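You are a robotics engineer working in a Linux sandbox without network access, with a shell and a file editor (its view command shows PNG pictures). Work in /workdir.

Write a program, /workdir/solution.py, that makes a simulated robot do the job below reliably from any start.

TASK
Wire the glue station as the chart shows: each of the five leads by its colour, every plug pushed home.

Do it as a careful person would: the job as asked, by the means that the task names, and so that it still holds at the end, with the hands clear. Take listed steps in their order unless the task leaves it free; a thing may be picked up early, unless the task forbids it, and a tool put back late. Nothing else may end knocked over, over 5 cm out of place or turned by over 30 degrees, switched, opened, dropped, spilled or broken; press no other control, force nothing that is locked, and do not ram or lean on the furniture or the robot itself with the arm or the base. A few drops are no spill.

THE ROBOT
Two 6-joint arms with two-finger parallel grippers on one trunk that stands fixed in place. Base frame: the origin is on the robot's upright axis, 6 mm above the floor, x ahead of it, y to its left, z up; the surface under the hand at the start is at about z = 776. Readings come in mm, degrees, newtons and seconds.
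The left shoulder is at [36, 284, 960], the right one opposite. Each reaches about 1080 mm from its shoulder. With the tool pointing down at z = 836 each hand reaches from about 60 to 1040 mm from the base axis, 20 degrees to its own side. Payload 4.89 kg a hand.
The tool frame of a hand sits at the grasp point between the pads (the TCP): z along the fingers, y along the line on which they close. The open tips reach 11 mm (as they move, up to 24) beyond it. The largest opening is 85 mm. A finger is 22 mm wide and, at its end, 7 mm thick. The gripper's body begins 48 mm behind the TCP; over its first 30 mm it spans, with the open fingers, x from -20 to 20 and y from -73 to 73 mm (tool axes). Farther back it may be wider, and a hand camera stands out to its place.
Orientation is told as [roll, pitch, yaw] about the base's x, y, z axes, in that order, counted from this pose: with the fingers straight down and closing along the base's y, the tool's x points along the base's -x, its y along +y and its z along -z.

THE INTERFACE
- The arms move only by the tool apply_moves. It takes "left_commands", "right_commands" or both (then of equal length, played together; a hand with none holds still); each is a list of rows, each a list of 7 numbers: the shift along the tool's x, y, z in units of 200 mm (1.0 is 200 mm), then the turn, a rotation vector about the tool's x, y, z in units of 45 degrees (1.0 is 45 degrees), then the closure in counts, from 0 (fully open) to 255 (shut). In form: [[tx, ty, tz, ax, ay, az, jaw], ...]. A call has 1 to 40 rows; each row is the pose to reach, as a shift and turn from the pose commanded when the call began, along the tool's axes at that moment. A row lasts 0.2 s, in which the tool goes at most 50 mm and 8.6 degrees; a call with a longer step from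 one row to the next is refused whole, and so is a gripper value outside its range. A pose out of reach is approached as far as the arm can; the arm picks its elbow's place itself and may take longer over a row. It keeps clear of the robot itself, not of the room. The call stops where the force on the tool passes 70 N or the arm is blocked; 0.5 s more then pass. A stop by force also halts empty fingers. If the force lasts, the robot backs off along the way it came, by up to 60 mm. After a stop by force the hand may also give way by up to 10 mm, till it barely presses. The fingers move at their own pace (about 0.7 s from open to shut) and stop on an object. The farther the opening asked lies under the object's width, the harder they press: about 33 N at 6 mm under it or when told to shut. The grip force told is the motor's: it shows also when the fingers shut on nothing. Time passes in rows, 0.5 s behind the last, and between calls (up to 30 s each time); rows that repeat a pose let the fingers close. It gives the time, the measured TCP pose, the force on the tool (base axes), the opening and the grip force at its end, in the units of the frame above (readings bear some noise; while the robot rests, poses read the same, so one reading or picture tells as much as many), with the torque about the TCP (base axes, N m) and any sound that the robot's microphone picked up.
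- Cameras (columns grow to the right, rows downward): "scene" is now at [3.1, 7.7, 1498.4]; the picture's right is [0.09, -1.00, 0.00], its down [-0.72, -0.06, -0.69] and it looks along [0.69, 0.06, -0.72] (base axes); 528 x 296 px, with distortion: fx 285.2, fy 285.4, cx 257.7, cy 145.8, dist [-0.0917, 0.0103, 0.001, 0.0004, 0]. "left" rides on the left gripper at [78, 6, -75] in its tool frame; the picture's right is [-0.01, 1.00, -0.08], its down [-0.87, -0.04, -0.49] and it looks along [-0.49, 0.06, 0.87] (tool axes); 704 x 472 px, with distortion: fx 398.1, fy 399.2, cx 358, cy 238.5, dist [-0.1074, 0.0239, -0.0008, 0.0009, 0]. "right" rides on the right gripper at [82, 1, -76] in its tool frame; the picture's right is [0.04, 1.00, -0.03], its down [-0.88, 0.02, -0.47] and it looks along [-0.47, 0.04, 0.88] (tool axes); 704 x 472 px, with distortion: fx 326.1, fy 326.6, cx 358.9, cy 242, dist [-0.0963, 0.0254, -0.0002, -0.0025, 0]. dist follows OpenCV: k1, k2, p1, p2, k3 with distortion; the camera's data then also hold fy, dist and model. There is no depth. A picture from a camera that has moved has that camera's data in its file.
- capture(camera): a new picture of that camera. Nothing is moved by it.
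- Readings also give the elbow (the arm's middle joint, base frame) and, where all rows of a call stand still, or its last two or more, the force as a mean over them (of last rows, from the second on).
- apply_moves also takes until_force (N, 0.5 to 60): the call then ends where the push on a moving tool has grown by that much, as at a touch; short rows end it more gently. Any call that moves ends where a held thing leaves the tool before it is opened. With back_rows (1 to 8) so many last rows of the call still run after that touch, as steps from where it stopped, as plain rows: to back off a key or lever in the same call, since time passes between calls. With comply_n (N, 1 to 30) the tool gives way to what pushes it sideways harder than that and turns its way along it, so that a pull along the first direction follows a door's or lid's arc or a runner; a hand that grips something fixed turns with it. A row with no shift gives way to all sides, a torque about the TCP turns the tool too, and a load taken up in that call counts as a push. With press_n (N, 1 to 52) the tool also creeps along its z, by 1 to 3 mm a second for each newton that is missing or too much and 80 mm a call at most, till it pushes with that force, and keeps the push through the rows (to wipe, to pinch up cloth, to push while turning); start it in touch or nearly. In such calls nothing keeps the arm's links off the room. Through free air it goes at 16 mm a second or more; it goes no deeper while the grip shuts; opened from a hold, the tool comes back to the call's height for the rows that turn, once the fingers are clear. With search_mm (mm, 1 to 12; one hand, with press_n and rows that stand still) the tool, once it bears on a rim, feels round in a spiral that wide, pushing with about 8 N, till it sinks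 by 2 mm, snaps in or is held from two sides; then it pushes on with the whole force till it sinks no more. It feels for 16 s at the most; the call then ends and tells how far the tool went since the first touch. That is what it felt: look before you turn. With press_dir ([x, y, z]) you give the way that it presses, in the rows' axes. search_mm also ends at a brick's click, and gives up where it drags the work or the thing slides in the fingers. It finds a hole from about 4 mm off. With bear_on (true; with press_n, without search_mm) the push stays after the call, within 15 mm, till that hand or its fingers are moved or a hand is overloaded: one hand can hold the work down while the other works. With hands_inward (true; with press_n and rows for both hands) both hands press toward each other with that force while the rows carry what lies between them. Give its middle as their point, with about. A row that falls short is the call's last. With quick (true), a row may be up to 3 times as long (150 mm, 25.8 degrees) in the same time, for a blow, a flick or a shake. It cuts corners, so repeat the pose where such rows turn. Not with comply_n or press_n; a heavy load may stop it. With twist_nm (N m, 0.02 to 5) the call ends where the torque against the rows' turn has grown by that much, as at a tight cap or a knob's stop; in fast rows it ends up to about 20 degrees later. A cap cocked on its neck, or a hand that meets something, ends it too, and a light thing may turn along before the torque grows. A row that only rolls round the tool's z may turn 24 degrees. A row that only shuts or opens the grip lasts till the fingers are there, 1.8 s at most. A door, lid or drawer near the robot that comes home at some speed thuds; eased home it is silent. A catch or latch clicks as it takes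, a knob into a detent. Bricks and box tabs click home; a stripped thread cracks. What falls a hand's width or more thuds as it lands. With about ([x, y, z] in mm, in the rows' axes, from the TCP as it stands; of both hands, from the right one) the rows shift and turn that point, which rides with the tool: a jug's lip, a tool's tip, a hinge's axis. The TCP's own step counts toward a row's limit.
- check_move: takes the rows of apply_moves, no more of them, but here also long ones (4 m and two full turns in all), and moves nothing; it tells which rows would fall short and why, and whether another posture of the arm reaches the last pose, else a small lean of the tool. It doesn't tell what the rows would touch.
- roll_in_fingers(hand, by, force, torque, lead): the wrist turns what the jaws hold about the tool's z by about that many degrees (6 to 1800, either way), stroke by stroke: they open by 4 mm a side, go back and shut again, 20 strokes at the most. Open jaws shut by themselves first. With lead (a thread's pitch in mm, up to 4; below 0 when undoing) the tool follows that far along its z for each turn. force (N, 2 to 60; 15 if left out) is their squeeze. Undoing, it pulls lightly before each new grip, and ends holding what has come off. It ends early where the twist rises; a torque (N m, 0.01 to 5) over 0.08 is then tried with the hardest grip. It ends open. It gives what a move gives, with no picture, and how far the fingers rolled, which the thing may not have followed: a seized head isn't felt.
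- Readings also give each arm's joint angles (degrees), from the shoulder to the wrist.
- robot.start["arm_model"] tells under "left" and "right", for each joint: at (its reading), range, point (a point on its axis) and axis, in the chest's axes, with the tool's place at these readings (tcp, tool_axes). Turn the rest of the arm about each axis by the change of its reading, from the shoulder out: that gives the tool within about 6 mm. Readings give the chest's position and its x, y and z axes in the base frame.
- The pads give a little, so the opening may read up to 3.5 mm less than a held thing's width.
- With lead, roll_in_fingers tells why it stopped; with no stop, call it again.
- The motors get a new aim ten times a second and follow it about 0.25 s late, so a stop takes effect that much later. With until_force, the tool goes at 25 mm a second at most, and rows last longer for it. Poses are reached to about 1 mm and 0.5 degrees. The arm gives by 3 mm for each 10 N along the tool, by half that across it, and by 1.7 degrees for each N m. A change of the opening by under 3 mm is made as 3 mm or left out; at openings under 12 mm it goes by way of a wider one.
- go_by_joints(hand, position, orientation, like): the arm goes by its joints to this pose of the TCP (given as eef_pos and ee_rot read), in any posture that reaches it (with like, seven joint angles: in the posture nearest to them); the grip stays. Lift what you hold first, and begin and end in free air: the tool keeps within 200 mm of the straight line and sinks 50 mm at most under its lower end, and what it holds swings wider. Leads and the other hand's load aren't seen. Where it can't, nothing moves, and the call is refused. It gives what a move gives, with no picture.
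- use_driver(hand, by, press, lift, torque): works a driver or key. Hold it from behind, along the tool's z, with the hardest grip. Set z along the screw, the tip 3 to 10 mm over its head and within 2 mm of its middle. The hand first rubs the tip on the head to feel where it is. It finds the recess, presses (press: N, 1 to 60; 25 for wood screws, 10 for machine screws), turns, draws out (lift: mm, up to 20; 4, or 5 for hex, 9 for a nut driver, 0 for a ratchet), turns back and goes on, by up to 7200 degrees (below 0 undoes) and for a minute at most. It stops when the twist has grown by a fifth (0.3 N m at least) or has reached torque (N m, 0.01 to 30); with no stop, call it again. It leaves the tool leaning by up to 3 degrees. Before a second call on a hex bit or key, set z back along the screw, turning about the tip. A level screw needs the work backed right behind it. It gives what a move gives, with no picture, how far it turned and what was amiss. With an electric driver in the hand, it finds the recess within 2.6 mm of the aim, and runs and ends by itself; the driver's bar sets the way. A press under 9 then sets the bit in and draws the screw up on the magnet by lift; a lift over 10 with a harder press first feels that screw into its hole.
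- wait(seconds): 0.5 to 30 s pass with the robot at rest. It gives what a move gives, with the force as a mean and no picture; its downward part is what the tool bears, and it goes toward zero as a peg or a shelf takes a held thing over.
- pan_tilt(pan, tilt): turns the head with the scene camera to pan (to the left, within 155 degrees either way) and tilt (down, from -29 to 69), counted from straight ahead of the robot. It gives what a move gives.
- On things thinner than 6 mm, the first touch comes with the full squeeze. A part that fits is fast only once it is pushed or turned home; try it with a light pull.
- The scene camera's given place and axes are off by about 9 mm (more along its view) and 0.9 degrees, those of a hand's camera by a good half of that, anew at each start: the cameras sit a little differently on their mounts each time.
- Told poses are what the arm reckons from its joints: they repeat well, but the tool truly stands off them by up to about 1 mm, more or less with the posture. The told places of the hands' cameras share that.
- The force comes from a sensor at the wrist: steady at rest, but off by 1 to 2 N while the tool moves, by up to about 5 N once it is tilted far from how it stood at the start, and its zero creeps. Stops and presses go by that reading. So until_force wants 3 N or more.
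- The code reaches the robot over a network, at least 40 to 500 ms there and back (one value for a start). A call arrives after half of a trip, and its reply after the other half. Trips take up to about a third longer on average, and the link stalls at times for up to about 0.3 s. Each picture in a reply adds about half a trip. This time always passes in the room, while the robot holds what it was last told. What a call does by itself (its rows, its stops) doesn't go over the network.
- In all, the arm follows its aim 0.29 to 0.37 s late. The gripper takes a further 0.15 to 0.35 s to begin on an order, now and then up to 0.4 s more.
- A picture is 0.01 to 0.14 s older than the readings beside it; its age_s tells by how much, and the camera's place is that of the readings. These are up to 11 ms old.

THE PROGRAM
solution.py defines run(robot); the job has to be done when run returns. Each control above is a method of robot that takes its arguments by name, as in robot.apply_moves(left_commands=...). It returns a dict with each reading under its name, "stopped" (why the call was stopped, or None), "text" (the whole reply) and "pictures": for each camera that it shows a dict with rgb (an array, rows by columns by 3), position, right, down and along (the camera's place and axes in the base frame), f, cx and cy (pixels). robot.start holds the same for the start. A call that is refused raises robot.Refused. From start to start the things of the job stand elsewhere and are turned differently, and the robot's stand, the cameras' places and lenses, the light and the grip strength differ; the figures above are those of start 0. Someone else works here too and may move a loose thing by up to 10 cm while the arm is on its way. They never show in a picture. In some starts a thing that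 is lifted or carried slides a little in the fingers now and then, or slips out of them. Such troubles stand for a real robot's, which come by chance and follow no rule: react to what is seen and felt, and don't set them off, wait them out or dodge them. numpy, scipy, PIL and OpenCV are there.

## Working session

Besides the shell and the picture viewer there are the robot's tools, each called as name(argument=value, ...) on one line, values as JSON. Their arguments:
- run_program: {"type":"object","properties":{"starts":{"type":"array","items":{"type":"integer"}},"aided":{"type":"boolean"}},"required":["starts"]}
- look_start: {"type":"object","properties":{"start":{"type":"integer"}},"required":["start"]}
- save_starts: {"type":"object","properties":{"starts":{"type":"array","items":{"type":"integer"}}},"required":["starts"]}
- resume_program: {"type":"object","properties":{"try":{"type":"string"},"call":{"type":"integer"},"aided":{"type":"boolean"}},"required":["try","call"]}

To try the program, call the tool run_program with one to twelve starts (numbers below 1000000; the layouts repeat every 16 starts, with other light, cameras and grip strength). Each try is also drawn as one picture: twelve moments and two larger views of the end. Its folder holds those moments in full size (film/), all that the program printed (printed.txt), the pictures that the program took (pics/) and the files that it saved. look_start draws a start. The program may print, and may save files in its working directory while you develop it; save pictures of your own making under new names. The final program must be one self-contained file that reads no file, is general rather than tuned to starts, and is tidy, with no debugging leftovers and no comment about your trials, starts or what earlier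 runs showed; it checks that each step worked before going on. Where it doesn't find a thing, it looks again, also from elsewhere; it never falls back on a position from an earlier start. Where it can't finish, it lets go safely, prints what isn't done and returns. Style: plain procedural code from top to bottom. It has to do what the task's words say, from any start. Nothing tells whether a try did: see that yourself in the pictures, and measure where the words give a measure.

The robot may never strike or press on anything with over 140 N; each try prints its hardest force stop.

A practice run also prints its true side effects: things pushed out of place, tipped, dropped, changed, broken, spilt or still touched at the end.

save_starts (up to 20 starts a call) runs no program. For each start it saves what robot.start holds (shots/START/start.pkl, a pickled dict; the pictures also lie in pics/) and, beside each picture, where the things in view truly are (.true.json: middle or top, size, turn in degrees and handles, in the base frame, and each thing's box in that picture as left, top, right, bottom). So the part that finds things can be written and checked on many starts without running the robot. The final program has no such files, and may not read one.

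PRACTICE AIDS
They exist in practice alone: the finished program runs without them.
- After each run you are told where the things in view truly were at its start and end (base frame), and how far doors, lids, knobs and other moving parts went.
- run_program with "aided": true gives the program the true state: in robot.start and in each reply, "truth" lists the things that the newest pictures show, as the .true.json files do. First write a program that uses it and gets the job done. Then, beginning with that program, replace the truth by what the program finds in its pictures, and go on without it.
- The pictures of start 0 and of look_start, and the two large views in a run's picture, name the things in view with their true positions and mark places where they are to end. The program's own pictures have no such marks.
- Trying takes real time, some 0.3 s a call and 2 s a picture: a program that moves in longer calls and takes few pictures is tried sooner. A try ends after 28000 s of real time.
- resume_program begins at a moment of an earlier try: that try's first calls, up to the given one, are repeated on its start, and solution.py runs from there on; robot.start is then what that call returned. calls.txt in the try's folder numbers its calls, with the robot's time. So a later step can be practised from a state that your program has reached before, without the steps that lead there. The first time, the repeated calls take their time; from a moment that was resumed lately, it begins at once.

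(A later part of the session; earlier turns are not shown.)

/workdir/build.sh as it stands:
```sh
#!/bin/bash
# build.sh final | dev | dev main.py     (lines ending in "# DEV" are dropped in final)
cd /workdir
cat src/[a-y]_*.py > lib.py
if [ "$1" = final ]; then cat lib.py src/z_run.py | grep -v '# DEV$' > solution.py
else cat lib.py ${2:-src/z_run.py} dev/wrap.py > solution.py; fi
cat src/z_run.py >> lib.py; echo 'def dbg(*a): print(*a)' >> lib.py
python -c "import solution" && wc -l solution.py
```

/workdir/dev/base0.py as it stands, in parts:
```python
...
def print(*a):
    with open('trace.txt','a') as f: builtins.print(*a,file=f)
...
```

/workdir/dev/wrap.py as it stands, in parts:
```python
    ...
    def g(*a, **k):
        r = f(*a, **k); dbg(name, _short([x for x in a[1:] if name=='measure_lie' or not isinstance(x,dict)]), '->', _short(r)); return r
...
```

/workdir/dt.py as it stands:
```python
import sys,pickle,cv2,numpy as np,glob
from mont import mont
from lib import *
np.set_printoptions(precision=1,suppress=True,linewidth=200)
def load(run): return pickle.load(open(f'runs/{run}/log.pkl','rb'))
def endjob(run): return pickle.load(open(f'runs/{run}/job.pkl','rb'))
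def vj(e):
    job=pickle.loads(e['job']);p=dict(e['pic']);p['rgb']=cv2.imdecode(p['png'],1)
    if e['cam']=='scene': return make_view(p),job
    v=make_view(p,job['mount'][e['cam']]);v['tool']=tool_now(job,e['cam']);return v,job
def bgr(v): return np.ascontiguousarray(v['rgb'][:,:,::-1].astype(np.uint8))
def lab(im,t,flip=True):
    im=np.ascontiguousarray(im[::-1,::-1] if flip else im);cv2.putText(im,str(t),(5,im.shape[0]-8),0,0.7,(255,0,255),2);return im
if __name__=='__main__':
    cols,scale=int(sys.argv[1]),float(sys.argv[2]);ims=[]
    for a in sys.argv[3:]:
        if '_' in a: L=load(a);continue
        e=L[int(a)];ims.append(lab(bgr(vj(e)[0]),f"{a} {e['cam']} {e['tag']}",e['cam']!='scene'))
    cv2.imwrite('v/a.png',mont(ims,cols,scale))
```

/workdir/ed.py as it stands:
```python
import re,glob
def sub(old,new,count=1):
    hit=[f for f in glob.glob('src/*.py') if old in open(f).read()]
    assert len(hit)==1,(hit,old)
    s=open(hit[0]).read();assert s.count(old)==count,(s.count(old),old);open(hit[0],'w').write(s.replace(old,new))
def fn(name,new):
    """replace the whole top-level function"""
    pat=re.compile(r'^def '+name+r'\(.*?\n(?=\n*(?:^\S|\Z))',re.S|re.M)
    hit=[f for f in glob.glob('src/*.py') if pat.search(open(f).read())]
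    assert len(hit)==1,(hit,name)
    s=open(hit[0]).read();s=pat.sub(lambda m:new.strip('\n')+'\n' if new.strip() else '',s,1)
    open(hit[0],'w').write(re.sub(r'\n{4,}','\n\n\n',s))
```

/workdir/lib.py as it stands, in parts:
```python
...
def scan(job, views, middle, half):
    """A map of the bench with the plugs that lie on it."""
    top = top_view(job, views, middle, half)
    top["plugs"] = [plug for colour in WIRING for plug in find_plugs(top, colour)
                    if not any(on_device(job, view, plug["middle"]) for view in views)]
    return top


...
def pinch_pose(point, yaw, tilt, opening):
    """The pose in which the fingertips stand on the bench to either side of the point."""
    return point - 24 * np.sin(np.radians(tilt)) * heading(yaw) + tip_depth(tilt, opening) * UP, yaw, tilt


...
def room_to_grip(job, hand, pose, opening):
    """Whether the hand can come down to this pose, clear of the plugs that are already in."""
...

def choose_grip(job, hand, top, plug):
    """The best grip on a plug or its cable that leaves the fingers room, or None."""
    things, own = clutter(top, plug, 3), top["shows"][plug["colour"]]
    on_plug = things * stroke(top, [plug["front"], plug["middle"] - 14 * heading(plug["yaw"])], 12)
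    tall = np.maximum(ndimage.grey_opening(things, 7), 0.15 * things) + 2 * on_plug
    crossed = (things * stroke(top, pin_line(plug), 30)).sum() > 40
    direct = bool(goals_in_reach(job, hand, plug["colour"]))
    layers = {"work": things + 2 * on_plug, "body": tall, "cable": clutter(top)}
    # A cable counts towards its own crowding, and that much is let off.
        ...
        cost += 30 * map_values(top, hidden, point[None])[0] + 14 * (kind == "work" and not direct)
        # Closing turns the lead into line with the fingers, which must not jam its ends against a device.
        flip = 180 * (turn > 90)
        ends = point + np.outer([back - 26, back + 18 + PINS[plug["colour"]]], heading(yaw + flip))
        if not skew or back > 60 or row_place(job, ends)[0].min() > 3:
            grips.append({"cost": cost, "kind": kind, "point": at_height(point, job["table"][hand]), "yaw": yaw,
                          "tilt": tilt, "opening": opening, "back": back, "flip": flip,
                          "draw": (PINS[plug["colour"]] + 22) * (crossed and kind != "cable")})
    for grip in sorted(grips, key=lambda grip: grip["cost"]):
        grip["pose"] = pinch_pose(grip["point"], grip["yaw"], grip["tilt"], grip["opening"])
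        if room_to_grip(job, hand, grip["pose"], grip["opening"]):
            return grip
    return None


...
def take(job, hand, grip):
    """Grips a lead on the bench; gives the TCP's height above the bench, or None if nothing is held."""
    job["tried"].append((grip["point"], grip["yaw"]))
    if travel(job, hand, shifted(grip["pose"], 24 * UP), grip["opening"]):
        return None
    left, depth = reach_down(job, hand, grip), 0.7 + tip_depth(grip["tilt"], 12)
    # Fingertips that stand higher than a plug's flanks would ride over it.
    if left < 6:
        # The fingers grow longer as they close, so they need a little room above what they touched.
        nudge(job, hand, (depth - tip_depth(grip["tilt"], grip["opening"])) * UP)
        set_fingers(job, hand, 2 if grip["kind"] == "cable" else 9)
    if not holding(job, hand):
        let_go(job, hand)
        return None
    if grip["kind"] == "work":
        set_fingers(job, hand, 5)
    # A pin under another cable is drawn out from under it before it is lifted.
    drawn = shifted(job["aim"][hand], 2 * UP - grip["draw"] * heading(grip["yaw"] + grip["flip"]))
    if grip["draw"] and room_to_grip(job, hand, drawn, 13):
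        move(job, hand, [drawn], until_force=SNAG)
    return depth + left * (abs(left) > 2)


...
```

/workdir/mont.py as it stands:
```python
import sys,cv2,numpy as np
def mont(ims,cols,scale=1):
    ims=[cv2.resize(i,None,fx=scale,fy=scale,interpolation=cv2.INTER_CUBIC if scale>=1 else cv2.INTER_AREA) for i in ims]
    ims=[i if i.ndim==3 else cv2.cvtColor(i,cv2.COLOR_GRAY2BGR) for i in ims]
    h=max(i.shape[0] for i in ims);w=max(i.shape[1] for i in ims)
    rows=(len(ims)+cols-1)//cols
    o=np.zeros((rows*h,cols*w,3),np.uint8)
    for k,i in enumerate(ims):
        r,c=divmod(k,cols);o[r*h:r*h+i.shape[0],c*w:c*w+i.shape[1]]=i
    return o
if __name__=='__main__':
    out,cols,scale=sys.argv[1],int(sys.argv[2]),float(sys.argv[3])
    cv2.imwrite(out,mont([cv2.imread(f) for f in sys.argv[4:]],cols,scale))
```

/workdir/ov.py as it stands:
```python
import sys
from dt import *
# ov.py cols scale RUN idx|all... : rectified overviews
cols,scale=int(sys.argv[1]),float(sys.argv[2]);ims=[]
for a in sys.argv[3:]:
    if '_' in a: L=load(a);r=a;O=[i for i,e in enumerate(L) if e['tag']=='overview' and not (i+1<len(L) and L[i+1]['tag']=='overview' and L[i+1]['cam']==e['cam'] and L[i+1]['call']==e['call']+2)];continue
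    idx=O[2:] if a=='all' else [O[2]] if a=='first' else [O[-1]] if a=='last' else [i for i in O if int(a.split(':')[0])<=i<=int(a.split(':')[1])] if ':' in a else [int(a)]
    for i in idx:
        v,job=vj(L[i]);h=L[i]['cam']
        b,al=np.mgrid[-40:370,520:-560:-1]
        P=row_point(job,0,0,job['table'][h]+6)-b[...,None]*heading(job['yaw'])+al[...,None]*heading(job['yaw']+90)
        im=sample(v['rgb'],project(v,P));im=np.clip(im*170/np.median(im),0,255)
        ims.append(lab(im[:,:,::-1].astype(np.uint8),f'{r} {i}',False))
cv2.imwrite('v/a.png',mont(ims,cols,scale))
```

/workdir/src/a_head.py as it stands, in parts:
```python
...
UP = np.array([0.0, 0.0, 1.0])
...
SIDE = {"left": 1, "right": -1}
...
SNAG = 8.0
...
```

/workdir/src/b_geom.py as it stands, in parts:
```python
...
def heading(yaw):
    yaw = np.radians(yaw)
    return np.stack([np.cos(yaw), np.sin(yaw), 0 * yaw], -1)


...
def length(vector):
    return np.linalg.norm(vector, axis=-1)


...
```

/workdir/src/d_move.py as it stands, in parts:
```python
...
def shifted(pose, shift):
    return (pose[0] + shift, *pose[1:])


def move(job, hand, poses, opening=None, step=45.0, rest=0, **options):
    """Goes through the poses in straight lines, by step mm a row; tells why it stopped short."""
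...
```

View /workdir/v/a.png

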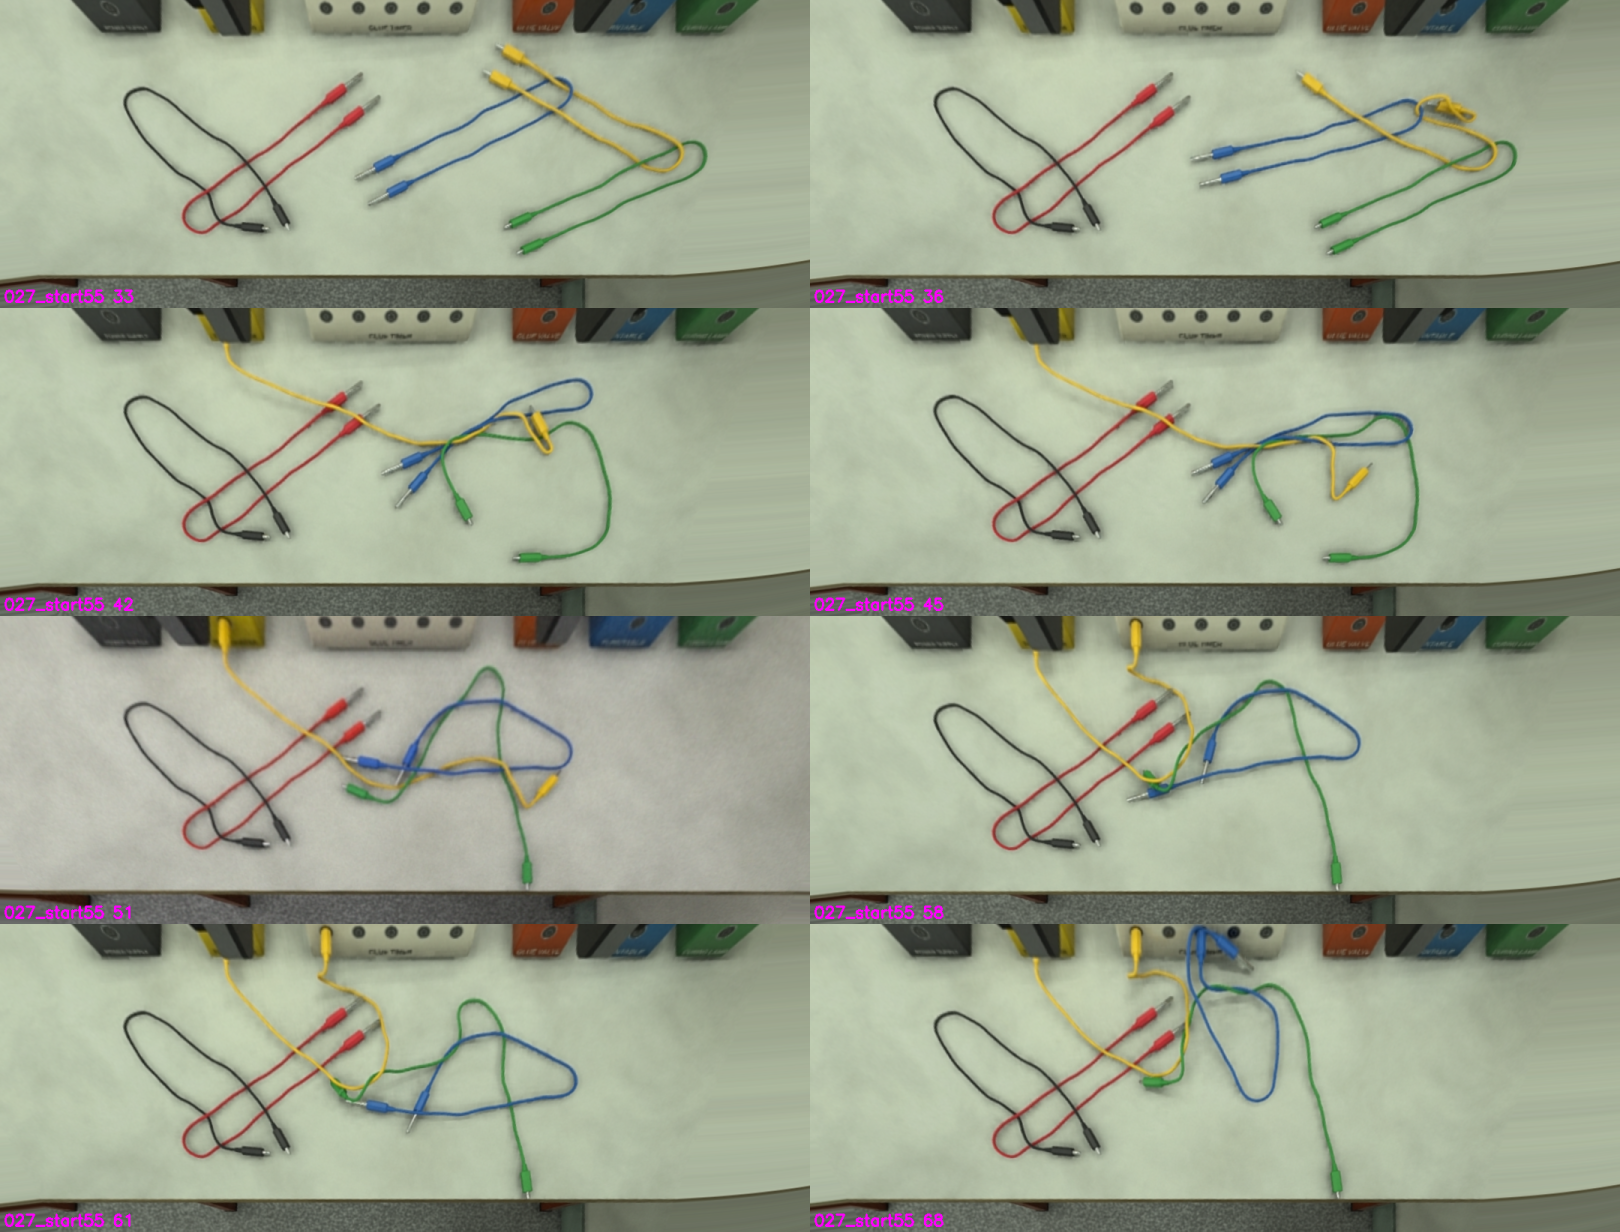

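```bash
cd /workdir && python summ.py 027 | grep start55 | cut -c690-2000; python dt.py 3 0.7 027_start55 65 66 70 76 117 131
```

```text
lue|270r.bla rake3:2 wd B~~~~ B x3 POWE|279r.bla b Not done: the blue lead is not plugged into turntable.
```

View /workdir/v/a.png

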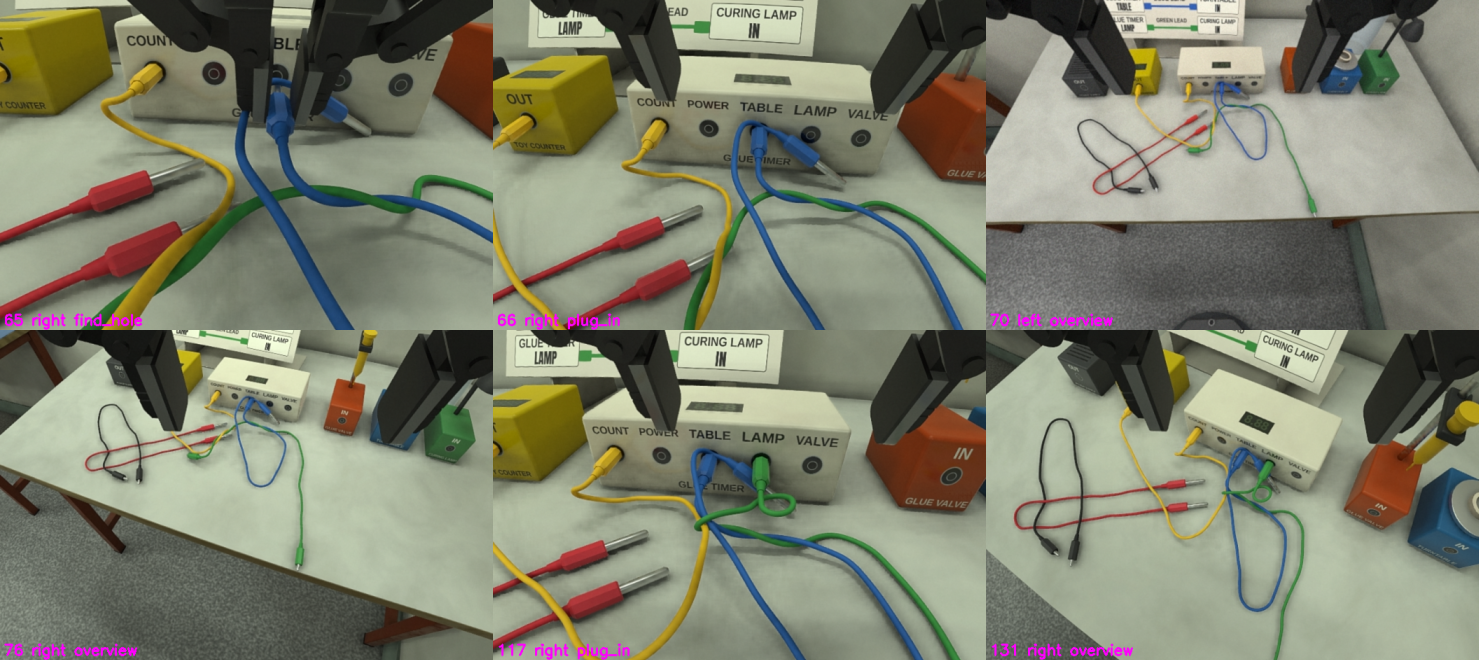

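```bash
cd /workdir && awk '/#215 pic/,/#232 /' runs/027_start55/trace.txt | cut -c1-230; python dt.py 3 0.7 027_start55 59 62 63 64
```

```text
  #215 pic 61 right overview
choose_grip (left) -> {cost:15.57, kind:body, point:[ 639.7 -124.9  699.9], yaw:-25.80, tilt:0, opening:19.00, back:0, flip:180, draw:52.00}
choose_grip (right) -> {cost:3.93, kind:work, point:[ 638.8 -124.5  700. ], yaw:154.20, tilt:30.00, opening:19.00, back:0, flip:0, draw:52.00}
PLUG blue [ 639.7 -124.9  706.3] 154 1.32
  #216 t=576/1106 travel right n=23 [654.5, -132.7, 840.1] [-0.1, -3.3, 154.3] F [-2.0, 0.1, 0.2] op 85.1 g0  
  #217 pic 62 right inspect_plug
inspect_plug (right) -> ({..}, {colour:blue, middle:[ 636.3 -123.1  706.3], yaw:152.64, score:1.30, pitch:0.00, raised:0.00, hanging:False})
choose_grip (right) -> {cost:3.85, kind:work, point:[ 637.2 -123.5  700. ], yaw:152.64, tilt:30.00, opening:19.00, back:0, flip:0, draw:52.00}
  #218 t=579/1110 measure_lie right n=4 [704.2, -34.3, 840.2] [-0.1, -3.3, 154.3] F [-1.4, 0.1, 0.8] op 85.1 g0  
  #219 pic 63 right measure_lie
  #220 t=582/1113 measure_lie right n=6 [603.4, -230.4, 840.6] [0.0, -3.0, 154.3] F [-1.2, 0.6, 0.5] op 85.1 g0  
  #221 pic 64 right measure_lie
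measure_lie (right, {..}, {colour:blue, middle:[ 636.3 -123.1  706.3], yaw:152.64, score:1.30, pitch:0.00, raised:-0.00, hanging:False}) -> None
choose_grip (right) -> {cost:3.85, kind:work, point:[ 637.2 -123.5  700. ], yaw:152.64, tilt:30.00, opening:19.00, back:0, flip:0, draw:52.00}
  #222 t=586/1118 travel right n=8 [647.9, -128.6, 751.2] [0.3, -29.9, 152.4] F [-1.9, 0.0, 0.4] op 19.6 g0  
  #223 t=590/1124 reach_down right n=12 [648.0, -128.8, 726.5] [0.3, -30.0, 152.4] F [-1.8, 0.5, 1.5] op 19.6 g0  stopped in row 12 (right hand): the force on the tool changed by as much as
reach_down (right) -> -0.09
  #224 t=591/1126 nudge right n=1 [648.1, -128.9, 727.3] [-0.3, -30.1, 152.6] F [-1.5, 0.5, 0.3] op 19.6 g0  
  #225 t=592/1131 nudge right n=3 [648.2, -128.9, 727.3] [-0.3, -30.1, 152.6] F [-1.5, 0.8, 0.1] op 11.5 g30  
  #226 t=594/1135 nudge right n=3 [648.2, -129.0, 727.3] [-0.3, -30.1, 152.6] F [-1.6, 0.3, 0.4] op 11.5 g36  
take (right) -> 27.42
  #227 t=605/1189 carry right n=29 [769.7, -86.4, 758.8] [0.1, -30.2, -1.0] F [-1.9, 0.0, -0.4] op 11.5 g36  
  #228 t=606/1195 find_hole right n=2 [774.7, -86.6, 759.0] [0.1, -30.1, -1.0] F [-1.7, -0.6, -1.1] op 11.5 g36  
  #229 pic 65 right find_hole
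  #230 t=610/1224 find_hole right n=20 [800.7, -87.4, 758.5] [0.0, -29.8, -1.1] F [-1.7, -0.1, -1.0] op 11.5 g36  stopped in row 15 (right hand): the force on the tool changed by as much as
  #231 t=612/1229 nudge right n=2 [801.0, -87.2, 758.6] [-0.2, -29.7, -1.0] F [-7.6, -1.8, 0.2] op 11.5 g36  
  #232 t=614/1236 nudge right n=2 [803.1, -87.5, 758.7] [-0.2, -29.4, -1.0] F [-7.5, -1.6, -0.8] op 11.5 g36  
```

View /workdir/v/a.png

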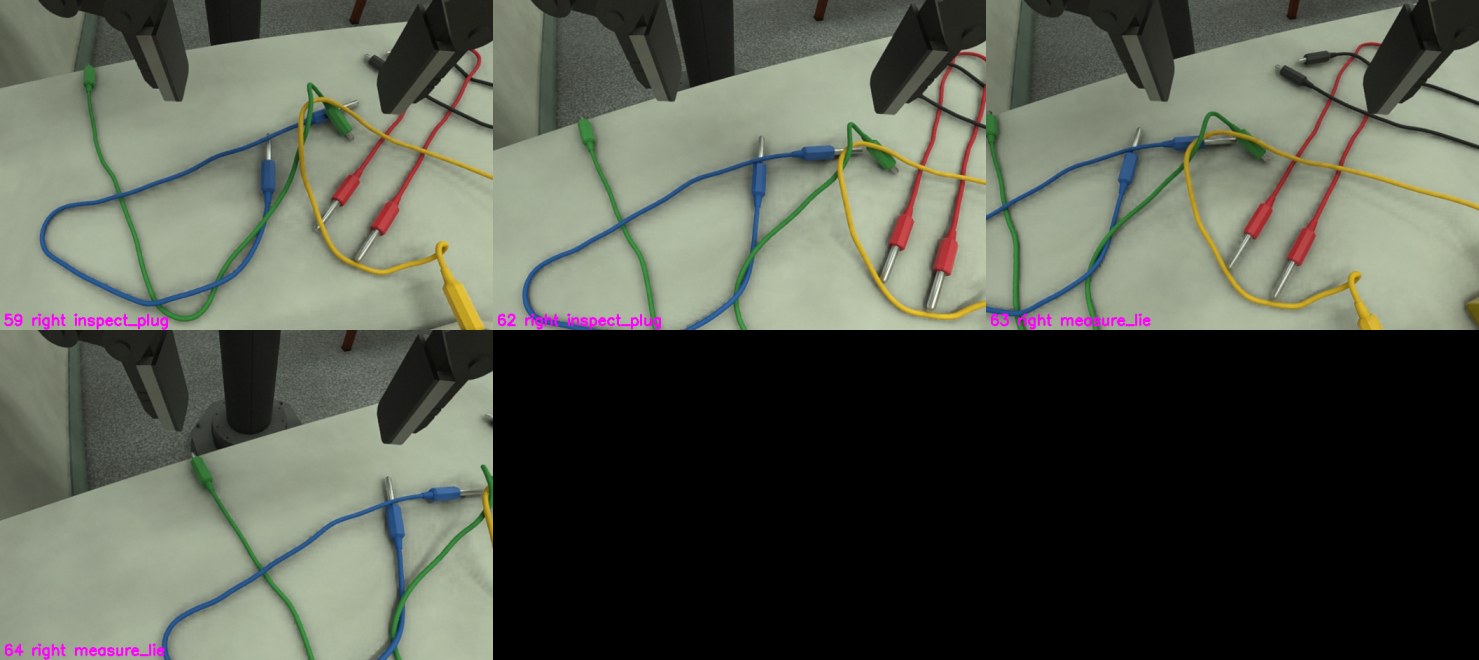

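```bash
cd /workdir && awk '/ pic 66 /,/ pic 73 /' runs/027_start57/trace.txt | cut -c1-200 | tail -42; awk '/#385 /,/#396 /' runs/027_start57/trace.txt | cut -c1-200
```

```text
  #278 t=616/820 measure_lie right n=4 [633.1, 3.2, 901.9] [0.1, -3.1, 129.4] F [0.5, -0.5, 0.5] op 85.3 g0  
  #279 pic 68 right measure_lie
  #280 t=618/823 measure_lie right n=6 [462.2, -135.7, 902.2] [-0.1, -3.1, 129.4] F [0.2, 0.1, 0.8] op 85.3 g0  
  #281 pic 69 right measure_lie
measure_lie (right, {..}, {colour:green, middle:[535.7 -49.4 763.4], yaw:129.24, score:1.40, pitch:0.00, raised:0.00, hanging:False}) -> None
choose_grip (right) -> {cost:0.00, kind:work, point:[536.4 -50.3 757.1], yaw:129.24, tilt:30.00, opening:19.00, back:0, flip:0, draw:0.00}
  #282 t=622/826 travel right n=8 [544.1, -59.5, 808.1] [0.0, -29.7, 129.1] F [-0.8, -0.7, -0.2] op 19.2 g0  
  #283 t=625/828 reach_down right n=12 [544.6, -59.6, 783.8] [0.0, -29.7, 129.1] F [0.0, -0.4, 0.6] op 19.2 g0  stopped in row 12 (right hand): the force on the tool changed by as much as
reach_down (right) -> 0.11
  #284 t=626/828 nudge right n=1 [544.5, -59.6, 784.8] [0.0, -29.7, 129.1] F [-0.7, -0.2, 0.7] op 19.2 g0  
  #285 t=629/831 nudge right n=3 [544.5, -59.5, 785.0] [-0.1, -29.8, 129.2] F [-1.1, -0.4, 0.3] op 13.3 g28  
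  #286 t=631/832 nudge right n=3 [544.5, -59.5, 785.0] [-0.1, -29.8, 129.2] F [-1.1, 0.0, 0.4] op 13.3 g57  
take (right) -> 27.42
  #287 t=652/894 carry right n=26 [760.8, -362.5, 817.8] [0.1, -29.8, 2.4] F [2.0, -0.8, -1.6] op 13.3 g57  
  #288 t=653/897 find_hole right n=2 [765.0, -362.9, 818.7] [0.1, -29.8, 2.4] F [2.0, -0.9, -1.6] op 13.3 g57  
  #289 pic 70 right find_hole
  #290 t=656/904 find_hole right n=8 [772.0, -362.5, 818.8] [0.0, -29.8, 2.4] F [1.6, -0.9, -2.0] op 13.3 g57  stopped in row 6 (right hand): the force on the tool changed by as much as 
  #291 t=657/906 nudge right n=2 [772.4, -362.5, 818.9] [0.0, -29.4, 2.3] F [-5.8, -2.3, -0.5] op 13.3 g57  
  #292 t=658/908 nudge right n=2 [773.9, -362.9, 819.7] [0.0, -29.3, 2.4] F [-8.4, -2.6, -0.5] op 13.3 g57  
  #293 t=660/910 nudge right n=2 [775.9, -363.2, 820.1] [0.1, -29.2, 2.4] F [-12.3, -2.3, 0.1] op 13.3 g57  
  #294 t=661/912 nudge right n=2 [776.3, -363.0, 820.4] [0.1, -28.9, 2.4] F [-17.0, -2.4, 1.0] op 13.3 g57  
  #295 t=662/914 nudge right n=2 [776.8, -363.0, 820.5] [0.1, -28.8, 2.4] F [-19.2, -2.6, 0.8] op 13.3 g57  
  #296 t=663/916 nudge right n=1 [776.4, -363.0, 819.9] [0.0, -29.7, 2.4] F [0.9, -1.5, -2.7] op 13.3 g57  
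  #297 t=665/922 nudge right n=8 [772.5, -363.2, 819.3] [0.1, -29.7, 2.4] F [-2.5, -1.7, -1.3] op 13.3 g57  stopped in row 8 (right hand): the force on the tool changed by as much as 
find_hole (right, green, ([ 780.8 -362.5  819.4], 2.18, 30.00)) -> True
  #298 t=667/925 nudge right n=3 [774.2, -362.8, 820.4] [0.1, -29.7, 2.4] F [2.7, -1.6, -1.7] op 21.6 g0  
  #299 t=669/926 push_boot right n=5 [742.7, -363.6, 813.4] [-0.3, -30.2, 2.2] F [2.5, -1.4, -1.5] op 21.6 g0  
  #300 t=671/927 nudge right n=3 [742.7, -363.5, 813.4] [-0.3, -30.2, 2.2] F [2.7, -1.2, -1.7] op 7.5 g0  
  #301 t=674/929 push_boot right n=13 [766.8, -363.9, 813.2] [-0.3, -30.1, 2.2] F [2.0, -1.1, -1.4] op 7.5 g0  
push_boot (right, curing lamp, 8.28, 14.70) -> False
  #302 t=676/930 nudge right n=3 [766.8, -364.0, 813.3] [0.3, -30.1, 1.9] F [1.2, -1.1, -1.5] op 20.8 g0  
  #303 t=679/933 nudge right n=4 [734.8, -365.3, 869.7] [0.3, -30.1, 1.9] F [2.0, -1.2, -2.3] op 20.8 g0  
  #304 t=681/936 nudge right n=3 [734.8, -365.0, 869.8] [0.0, -30.1, 2.0] F [1.8, -1.5, -1.6] op 85.3 g0  
  #305 pic 71 right plug_in
plug_in (right, green, curing lamp, 20.77, ({colour:red, middle:[743.1 131.6 763.4], yaw:-144.18, score:1.35, pitch:0.00, raised:0.00, hanging:False}, {colour:red, middle:[675.5 195.  763.4], yaw:-155
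  #306 t=691/942 get_clear right n=5 [676.5, -366.5, 1078.5] [0.0, -30.1, 2.0] F [2.5, -1.4, -1.9] op 85.3 g0  
get_clear (right) -> None
work_on (right, ({colour:red, middle:[743.1 131.6 763.4], yaw:-144.18, score:1.35, pitch:0.00, raised:0.00, hanging:False}, {colour:red, middle:[675.5 195.  763.4], yaw:-155.03, score:1.34, pitch:0.00
  #307 t=694/945 travel right n=12 [479.4, -52.1, 1136.1] [-0.1, -5.0, 2.1] F [0.5, -1.3, -0.7] op 85.3 g0  
  #308 pic 72 right overview
  #309 t=697/947 travel right n=6 [474.1, 83.0, 1136.0] [-0.1, -5.0, 2.1] F [0.7, -0.5, 0.0] op 85.3 g0  
  #310 pic 73 right overview
  #385 t=852/1236 nudge right n=2 [737.8, 39.0, 812.7] [-0.2, -28.3, 2.5] F [-30.4, -4.0, -0.2] op 2.9 g52  
  #386 t=853/1240 nudge right n=2 [738.0, 39.1, 812.6] [-0.1, -28.2, 2.3] F [-37.5, -3.5, -0.9] op 2.9 g53  
  #387 t=854/1243 nudge right n=2 [738.1, 39.1, 812.7] [-0.2, -28.0, 2.3] F [-42.9, -5.6, -0.1] op 2.9 g52  
  #388 t=858/1254 wiggle right n=14 [738.1, 39.2, 812.7] [-0.2, -27.9, 2.3] F [-42.7, -5.4, 0.2] op 2.9 g52  
wiggle (right, 2) -> None
  #389 t=859/1259 nudge right n=2 [738.1, 39.2, 812.7] [-0.2, -27.9, 2.3] F [-45.6, -4.1, 0.3] op 2.9 g53  
  #390 t=864/1277 wiggle right n=23 [738.6, 38.9, 814.2] [-0.2, -27.8, 2.3] F [-45.6, -6.1, 2.5] op 3.1 g52  
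wiggle (right, 3.50) -> None
  #391 t=866/1281 nudge right n=2 [738.7, 38.9, 814.3] [-0.2, -27.6, 2.3] F [-51.4, -5.2, 3.2] op 3.1 g53  
  #392 t=869/1291 wiggle right n=14 [742.0, 38.4, 819.5] [0.4, -27.7, 2.2] F [-3.3, -3.1, 2.7] op 3.1 g52 HEARD snap stopped in row 13 (right hand): the force on the tool passed its limit at 7
wiggle (right, 2.50) -> None
  #393 t=870/1294 nudge right n=1 [741.0, 38.7, 819.0] [-0.1, -27.9, 2.5] F [1.5, -1.2, 1.2] op 3.1 g52  
push_boot (right, LAMP, 4.43, 14.70) -> True
  #394 t=872/1298 nudge right n=3 [741.0, 38.6, 818.1] [-0.1, -27.8, 2.5] F [1.2, -1.4, -1.2] op 20.8 g0  
  #395 t=875/1300 nudge right n=4 [711.1, 37.6, 875.3] [-0.2, -27.8, 2.5] F [1.7, -1.7, -1.5] op 20.8 g0  
  #396 t=878/1301 nudge right n=3 [711.0, 37.4, 875.2] [0.3, -27.8, 2.3] F [2.1, -1.9, -2.1] op 85.3 g0  
```

```bash
cd /workdir && python - <<'E'
import glob,re
for f in sorted(glob.glob('runs/02[47]_*/trace.txt')):
    last=None;drew=False;out=[]
    for l in open(f):
        if l.startswith('choose_grip'): last=l;drew=False
        if re.search(r' take (left|right) n=',l): drew=True
        if l.startswith('take (') and 'None' not in l and 'draw:0.00' not in last:
            out.append('d' if drew else 'SKIP '+re.search(r'kind:(\w+)',last)[1]+' yaw '+re.search(r'yaw:(\S+)',last)[1]+re.search(r'draw:(\S+)',last)[1])
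    print(f[5:16],out)
E
python ov.py 2 0.75 027_start55 217 249 259 270 279 last
```

```text
024_start32 ['d', 'd', 'd', 'd', 'd']
024_start33 ['d', 'd', 'd']
024_start34 ['SKIP work yaw 100.15,52.00}']
024_start36 []
024_start37 ['d']
024_start38 ['d']
024_start39 ['d', 'd', 'd', 'd', 'd']
024_start40 ['d', 'd']
024_start44 ['d', 'd']
024_start45 ['SKIP body yaw -176.12,52.00}']
024_start46 ['d', 'd']
024_start47 ['d']
027_start48 ['d', 'd', 'd']
027_start49 ['d', 'd', 'd', 'd']
027_start50 ['d', 'd', 'd']
027_start51 []
027_start52 ['d']
027_start53 ['d']
027_start54 ['d', 'd']
027_start55 ['d', 'd', 'SKIP body yaw 162.71,52.00}', 'SKIP work yaw 152.64,52.00}', 'd', 'SKIP work yaw 126.03,31.50}']
027_start56 ['d', 'd']
027_start57 ['SKIP body yaw -60.10,36.00}']
027_start58 ['SKIP body yaw -52.99,36.00}']
027_start59 ['d', 'd', 'd']
```

View /workdir/v/a.png

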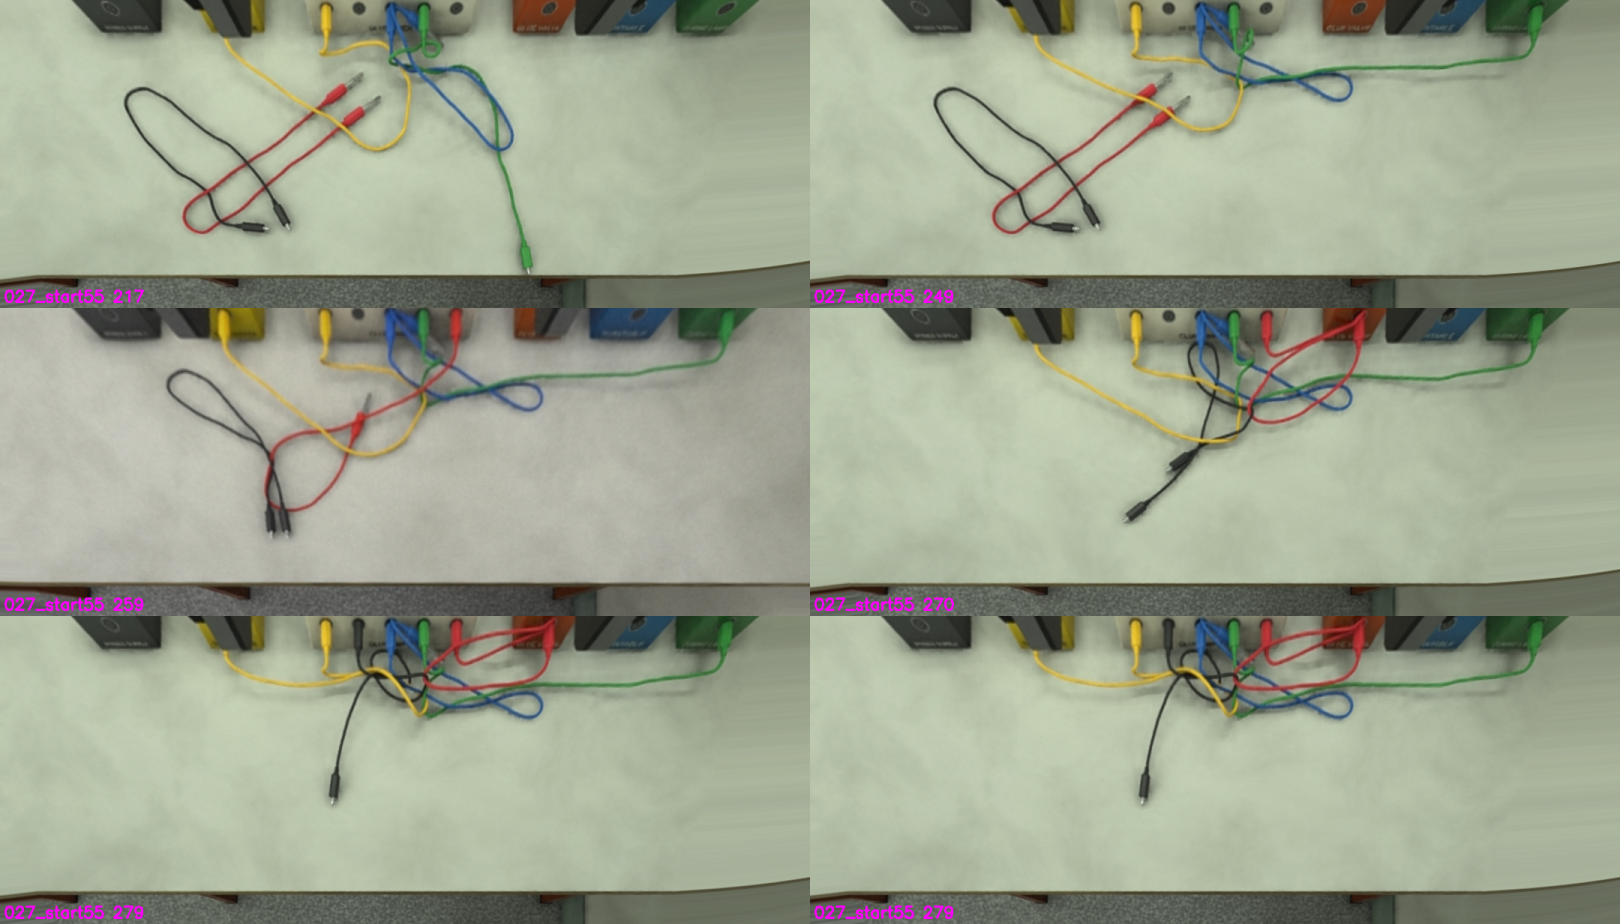

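```bash
cd /workdir && python - <<'E'
from ed import *
sub('''    for grip in sorted(grips, key=lambda grip: grip["cost"]):
        grip["pose"] = pinch_pose(grip["point"], grip["yaw"], grip["tilt"], grip["opening"])
        if room_to_grip(job, hand, grip["pose"], grip["opening"]):
            return grip
    return None
''','''    return cheapest_with_room(job, hand, grips)
''')
sub('''def choose_grip(job, hand, top, plug):''','''def drawn_back(pose, grip):
    """Where the hand goes from this pose to draw a pin out from under another cable."""
    return shifted(pose, 2 * UP - grip["draw"] * heading(grip["yaw"] + grip["flip"]))


def cheapest_with_room(job, hand, grips):
    """The cheapest grip for which the hand has room, or None. One that cannot draw its pin free costs more."""
    best = None
    for grip in sorted(grips, key=lambda grip: grip["cost"]):
        if best and grip["cost"] >= best["cost"]:
            break
        grip["pose"] = pinch_pose(grip["point"], grip["yaw"], grip["tilt"], grip["opening"])
        if room_to_grip(job, hand, grip["pose"], grip["opening"]):
            if grip["draw"] and not room_to_grip(job, hand, drawn_back(grip["pose"], grip), 13):
                grip.update(cost=grip["cost"] + 20, draw=0)
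            if not best or grip["cost"] < best["cost"]:
                best = grip
    return best


def choose_grip(job, hand, top, plug):''')
sub('''    # A pin under another cable is drawn out from under it before it is lifted.
    drawn = shifted(job["aim"][hand], 2 * UP - grip["draw"] * heading(grip["yaw"] + grip["flip"]))
    if grip["draw"] and room_to_grip(job, hand, drawn, 13):
        move(job, hand, [drawn], until_force=SNAG)
''','''    if grip["draw"]:
        move(job, hand, [drawn_back(job["aim"][hand], grip)], until_force=SNAG)
''')
E
bash build.sh final; cat > t_draw.py <<'E'
from dt import *
import re,time
for f in sorted(glob.glob('runs/02[47]_*/trace.txt')):
    last=None;drew=False;L=None
    for l in open(f):
        m=re.search(r'pic (\d+) \w+ (inspect_plug|overview)',l)
        if m: 
            if m[2]=='overview': oi=int(m[1])
            else: ii=int(m[1])
        if l.startswith('PLUG'): pl=l
        if l.startswith('choose_grip'): last=l;drew=False
        if re.search(r' take (left|right) n=',l): drew=True
        if l.startswith('take (') and 'None' not in l and 'draw:0.00' not in last and not drew:
            L=L or load(f[5:16]); col=pl.split()[1]; mid=np.array(re.search(r'\[(.*)\]',pl)[1].split(),float)
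            print(f[5:16],oi,col,re.search(r'cost:\S+ kind:\w+',last)[0])
            for idx in ([oi,oi-1],[ii]):
                vs=[vj(L[i])[0] for i in idx]; job=vj(L[idx[0]])[1]
                if not isinstance(job.get('aside'),str): job['aside']='due'
                top=scan(job,vs,mid,(170,170)); p=min((p for p in top['plugs'] if p['colour']==col),key=lambda p:length(p['middle']-mid))
                for h in SIDE:
                    t=time.time();g=choose_grip(job,h,top,p)
                    print('   ',len(idx),h,g and (round(g['cost'],1),g['kind'],round(g['yaw']),g['tilt'],g['back'],float(g['draw'])),'%.1fs'%(time.time()-t))
E
python t_draw.py | sed 's/np.float64//g'
```

```text
1518 solution.py
024_start34 53 blue cost:0.00, kind:work
    2 left (np.float32(14.0), 'body', 100, 0, 0, 52.0) 0.1s
    2 right (np.float32(14.0), 'body', 100, 0, 0, 52.0) 0.1s
    1 left (np.float32(14.0), 'body', 100, 0, 0, 52.0) 0.0s
    1 right (np.float32(14.0), 'body', 100, 0, 0, 52.0) 0.0s
024_start45 82 red cost:14.00, kind:body
    2 left (np.float32(15.2), 'body', 5, 0, 0, 52.0) 0.1s
    2 right (np.float32(17.7), 'body', 5, 15, 0, 52.0) 0.1s
    1 left (np.float32(15.0), 'body', 4, 0, 0, 52.0) 0.1s
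    1 right (np.float32(17.5), 'body', 4, 15, 0, 52.0) 0.1s
027_start55 58 blue cost:14.56, kind:body
    2 left (np.float32(15.0), 'body', -17, 0, 0, 52.0) 0.1s
    2 right (np.float32(15.0), 'body', -17, 0, 0, 52.0) 0.1s
    1 left (np.float32(15.6), 'body', -17, 0, 0, 52.0) 0.1s
    1 right (np.float32(15.6), 'body', -17, 0, 0, 52.0) 0.1s
027_start55 61 blue cost:3.85, kind:work
    2 left (np.float32(15.6), 'body', -26, 0, 0, 52.0) 0.1s
    2 right (np.float32(14.6), 'body', 154, 0, 0, 52.0) 0.1s
    1 left (np.float32(15.5), 'body', -28, 0, 0, 52.0) 0.1s
    1 right (np.float32(14.5), 'body', 152, 0, 0, 52.0) 0.1s
027_start55 270 black cost:2.41, kind:work
    2 left (np.float32(14.2), 'body', 126, 0, 0, 31.5) 0.1s
    2 right (np.float32(14.2), 'body', 126, 0, 0, 31.5) 0.1s
    1 left (np.float32(14.4), 'body', 126, 0, 0, 31.5) 0.1s
    1 right (np.float32(14.4), 'body', 126, 0, 0, 31.5) 0.1s
027_start57 33 yellow cost:24.00, kind:body
    2 left (np.float32(35.1), 'body', 60, 30, 0, 36.0) 0.1s
    2 right (np.float32(35.1), 'body', 60, 30, 0, 36.0) 0.1s
    1 left (np.float32(35.0), 'body', 60, 30, 0, 36.0) 0.1s
    1 right (np.float32(35.0), 'body', 60, 30, 0, 36.0) 0.1s
027_start58 33 yellow cost:20.00, kind:body
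    2 left (np.float32(40.0), 'body', -52, 30, 0, 0.0) 0.1s
    2 right (np.float32(40.0), 'body', -52, 30, 0, 0.0) 0.1s
    1 left (np.float32(40.0), 'body', -53, 30, 0, 0.0) 0.1s
    1 right (np.float32(40.0), 'body', -53, 30, 0, 0.0) 0.1s
```

```bash
cd /workdir && awk '/ pic 114 /,/find_hole \(/' runs/027_start48/trace.txt | grep -E "measure_lie \(|take|carry|find_hole .* n=([5-9]|[0-9][0-9])|pic .* find" | cut -c1-170; awk '/ pic 73 /,/find_hole \(/' runs/027_start58/trace.txt | grep -E "measure_lie \(|take|carry|find_hole .* n=([5-9]|[0-9][0-9])|pic .* find" | cut -c1-170; python dt.py 2 0.9 027_start48 115 118 027_start58 74 77
```

```text
measure_lie (left, {..}, {colour:yellow, middle:[671.4 332.6 781.9], yaw:-23.32, score:1.04, pitch:0.00, raised:0.00, hanging:False}) -> None
  #535 t=1167/1724 take left n=1 [625.5, 352.4, 804.5] [0.1, -30.0, -23.3] F [0.1, 0.1, 0.5] op 12.9 g78  
take (left) -> 27.42
  #536 t=1186/1781 carry left n=21 [775.1, 85.1, 837.4] [-0.2, -29.8, -4.3] F [0.5, 0.7, 0.5] op 12.9 g78  
  #538 pic 118 left find_hole
  #539 t=1190/1792 find_hole left n=11 [791.9, 83.3, 836.8] [0.0, -29.9, -3.9] F [-1.2, 0.8, 0.3] op 12.9 g78  stopped in row 9 (left hand): the force on the tool changed
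  #547 pic 119 left find_hole
  #548 t=1202/1817 find_hole left n=11 [795.1, 83.9, 841.1] [0.2, -30.4, -4.0] F [-0.5, 1.5, 0.9] op 12.9 g78  stopped in row 10 (left hand): the force on the tool change
  #556 pic 120 left find_hole
  #557 t=1215/1838 find_hole left n=11 [791.9, 83.3, 834.6] [0.4, -29.8, -4.1] F [-1.0, 1.3, 0.4] op 12.9 g78  stopped in row 8 (left hand): the force on the tool changed
  #565 pic 121 left find_hole
  #566 t=1228/1861 find_hole left n=11 [795.3, 83.8, 841.6] [0.2, -29.6, -3.9] F [-0.6, 1.1, -1.5] op 12.9 g78  stopped in row 10 (left hand): the force on the tool chang
  #574 pic 122 left find_hole
  #575 t=1241/1881 find_hole left n=11 [792.0, 86.0, 837.3] [0.3, -30.0, -4.0] F [-1.0, 1.1, 0.3] op 12.9 g78  stopped in row 8 (left hand): the force on the tool changed
  #583 pic 123 left find_hole
  #584 t=1253/1901 find_hole left n=11 [791.6, 81.1, 836.9] [0.4, -30.1, -4.5] F [-1.2, 1.2, 0.3] op 12.9 g78  stopped in row 8 (left hand): the force on the tool changed
measure_lie (right, {..}, {colour:green, middle:[ 627. -373.  703.], yaw:41.66, score:1.37, pitch:0.00, raised:-0.00, hanging:False}) -> None
take (right) -> 27.42
  #278 t=678/847 carry right n=22 [857.0, -168.2, 753.6] [-0.2, -29.7, -2.2] F [1.9, 0.8, 0.2] op 12.0 g39  
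  #280 pic 77 right find_hole
  #281 t=682/854 find_hole right n=8 [869.4, -168.7, 754.1] [-0.2, -29.7, -2.2] F [1.2, 0.8, 0.2] op 12.0 g39  stopped in row 7 (right hand): the force on the tool change
  #289 pic 78 right find_hole
  #290 t=695/874 find_hole right n=8 [868.9, -169.5, 758.8] [0.0, -29.9, -2.3] F [1.2, 1.4, -0.5] op 12.0 g39  stopped in row 6 (right hand): the force on the tool change
  #298 pic 79 right find_hole
  #299 t=709/894 find_hole right n=8 [868.7, -168.7, 752.5] [-0.1, -30.3, -2.7] F [0.9, 1.0, 0.3] op 12.0 g39  stopped in row 6 (right hand): the force on the tool change
  #308 pic 80 right find_hole
  #309 t=724/915 find_hole right n=8 [868.8, -168.9, 760.4] [0.3, -30.1, -2.3] F [0.2, 1.0, 0.2] op 11.6 g39  stopped in row 6 (right hand): the force on the tool changed
  #318 pic 81 right find_hole
  #319 t=738/935 find_hole right n=8 [868.6, -166.6, 755.1] [0.1, -30.1, -2.8] F [0.3, 0.9, 0.4] op 11.6 g39  stopped in row 5 (right hand): the force on the tool changed
  #327 pic 82 right find_hole
  #328 t=752/954 find_hole right n=8 [869.9, -171.1, 755.3] [0.2, -29.9, -2.2] F [2.6, 2.4, -0.2] op 11.6 g39  stopped in row 6 (right hand): the force on the tool change
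```

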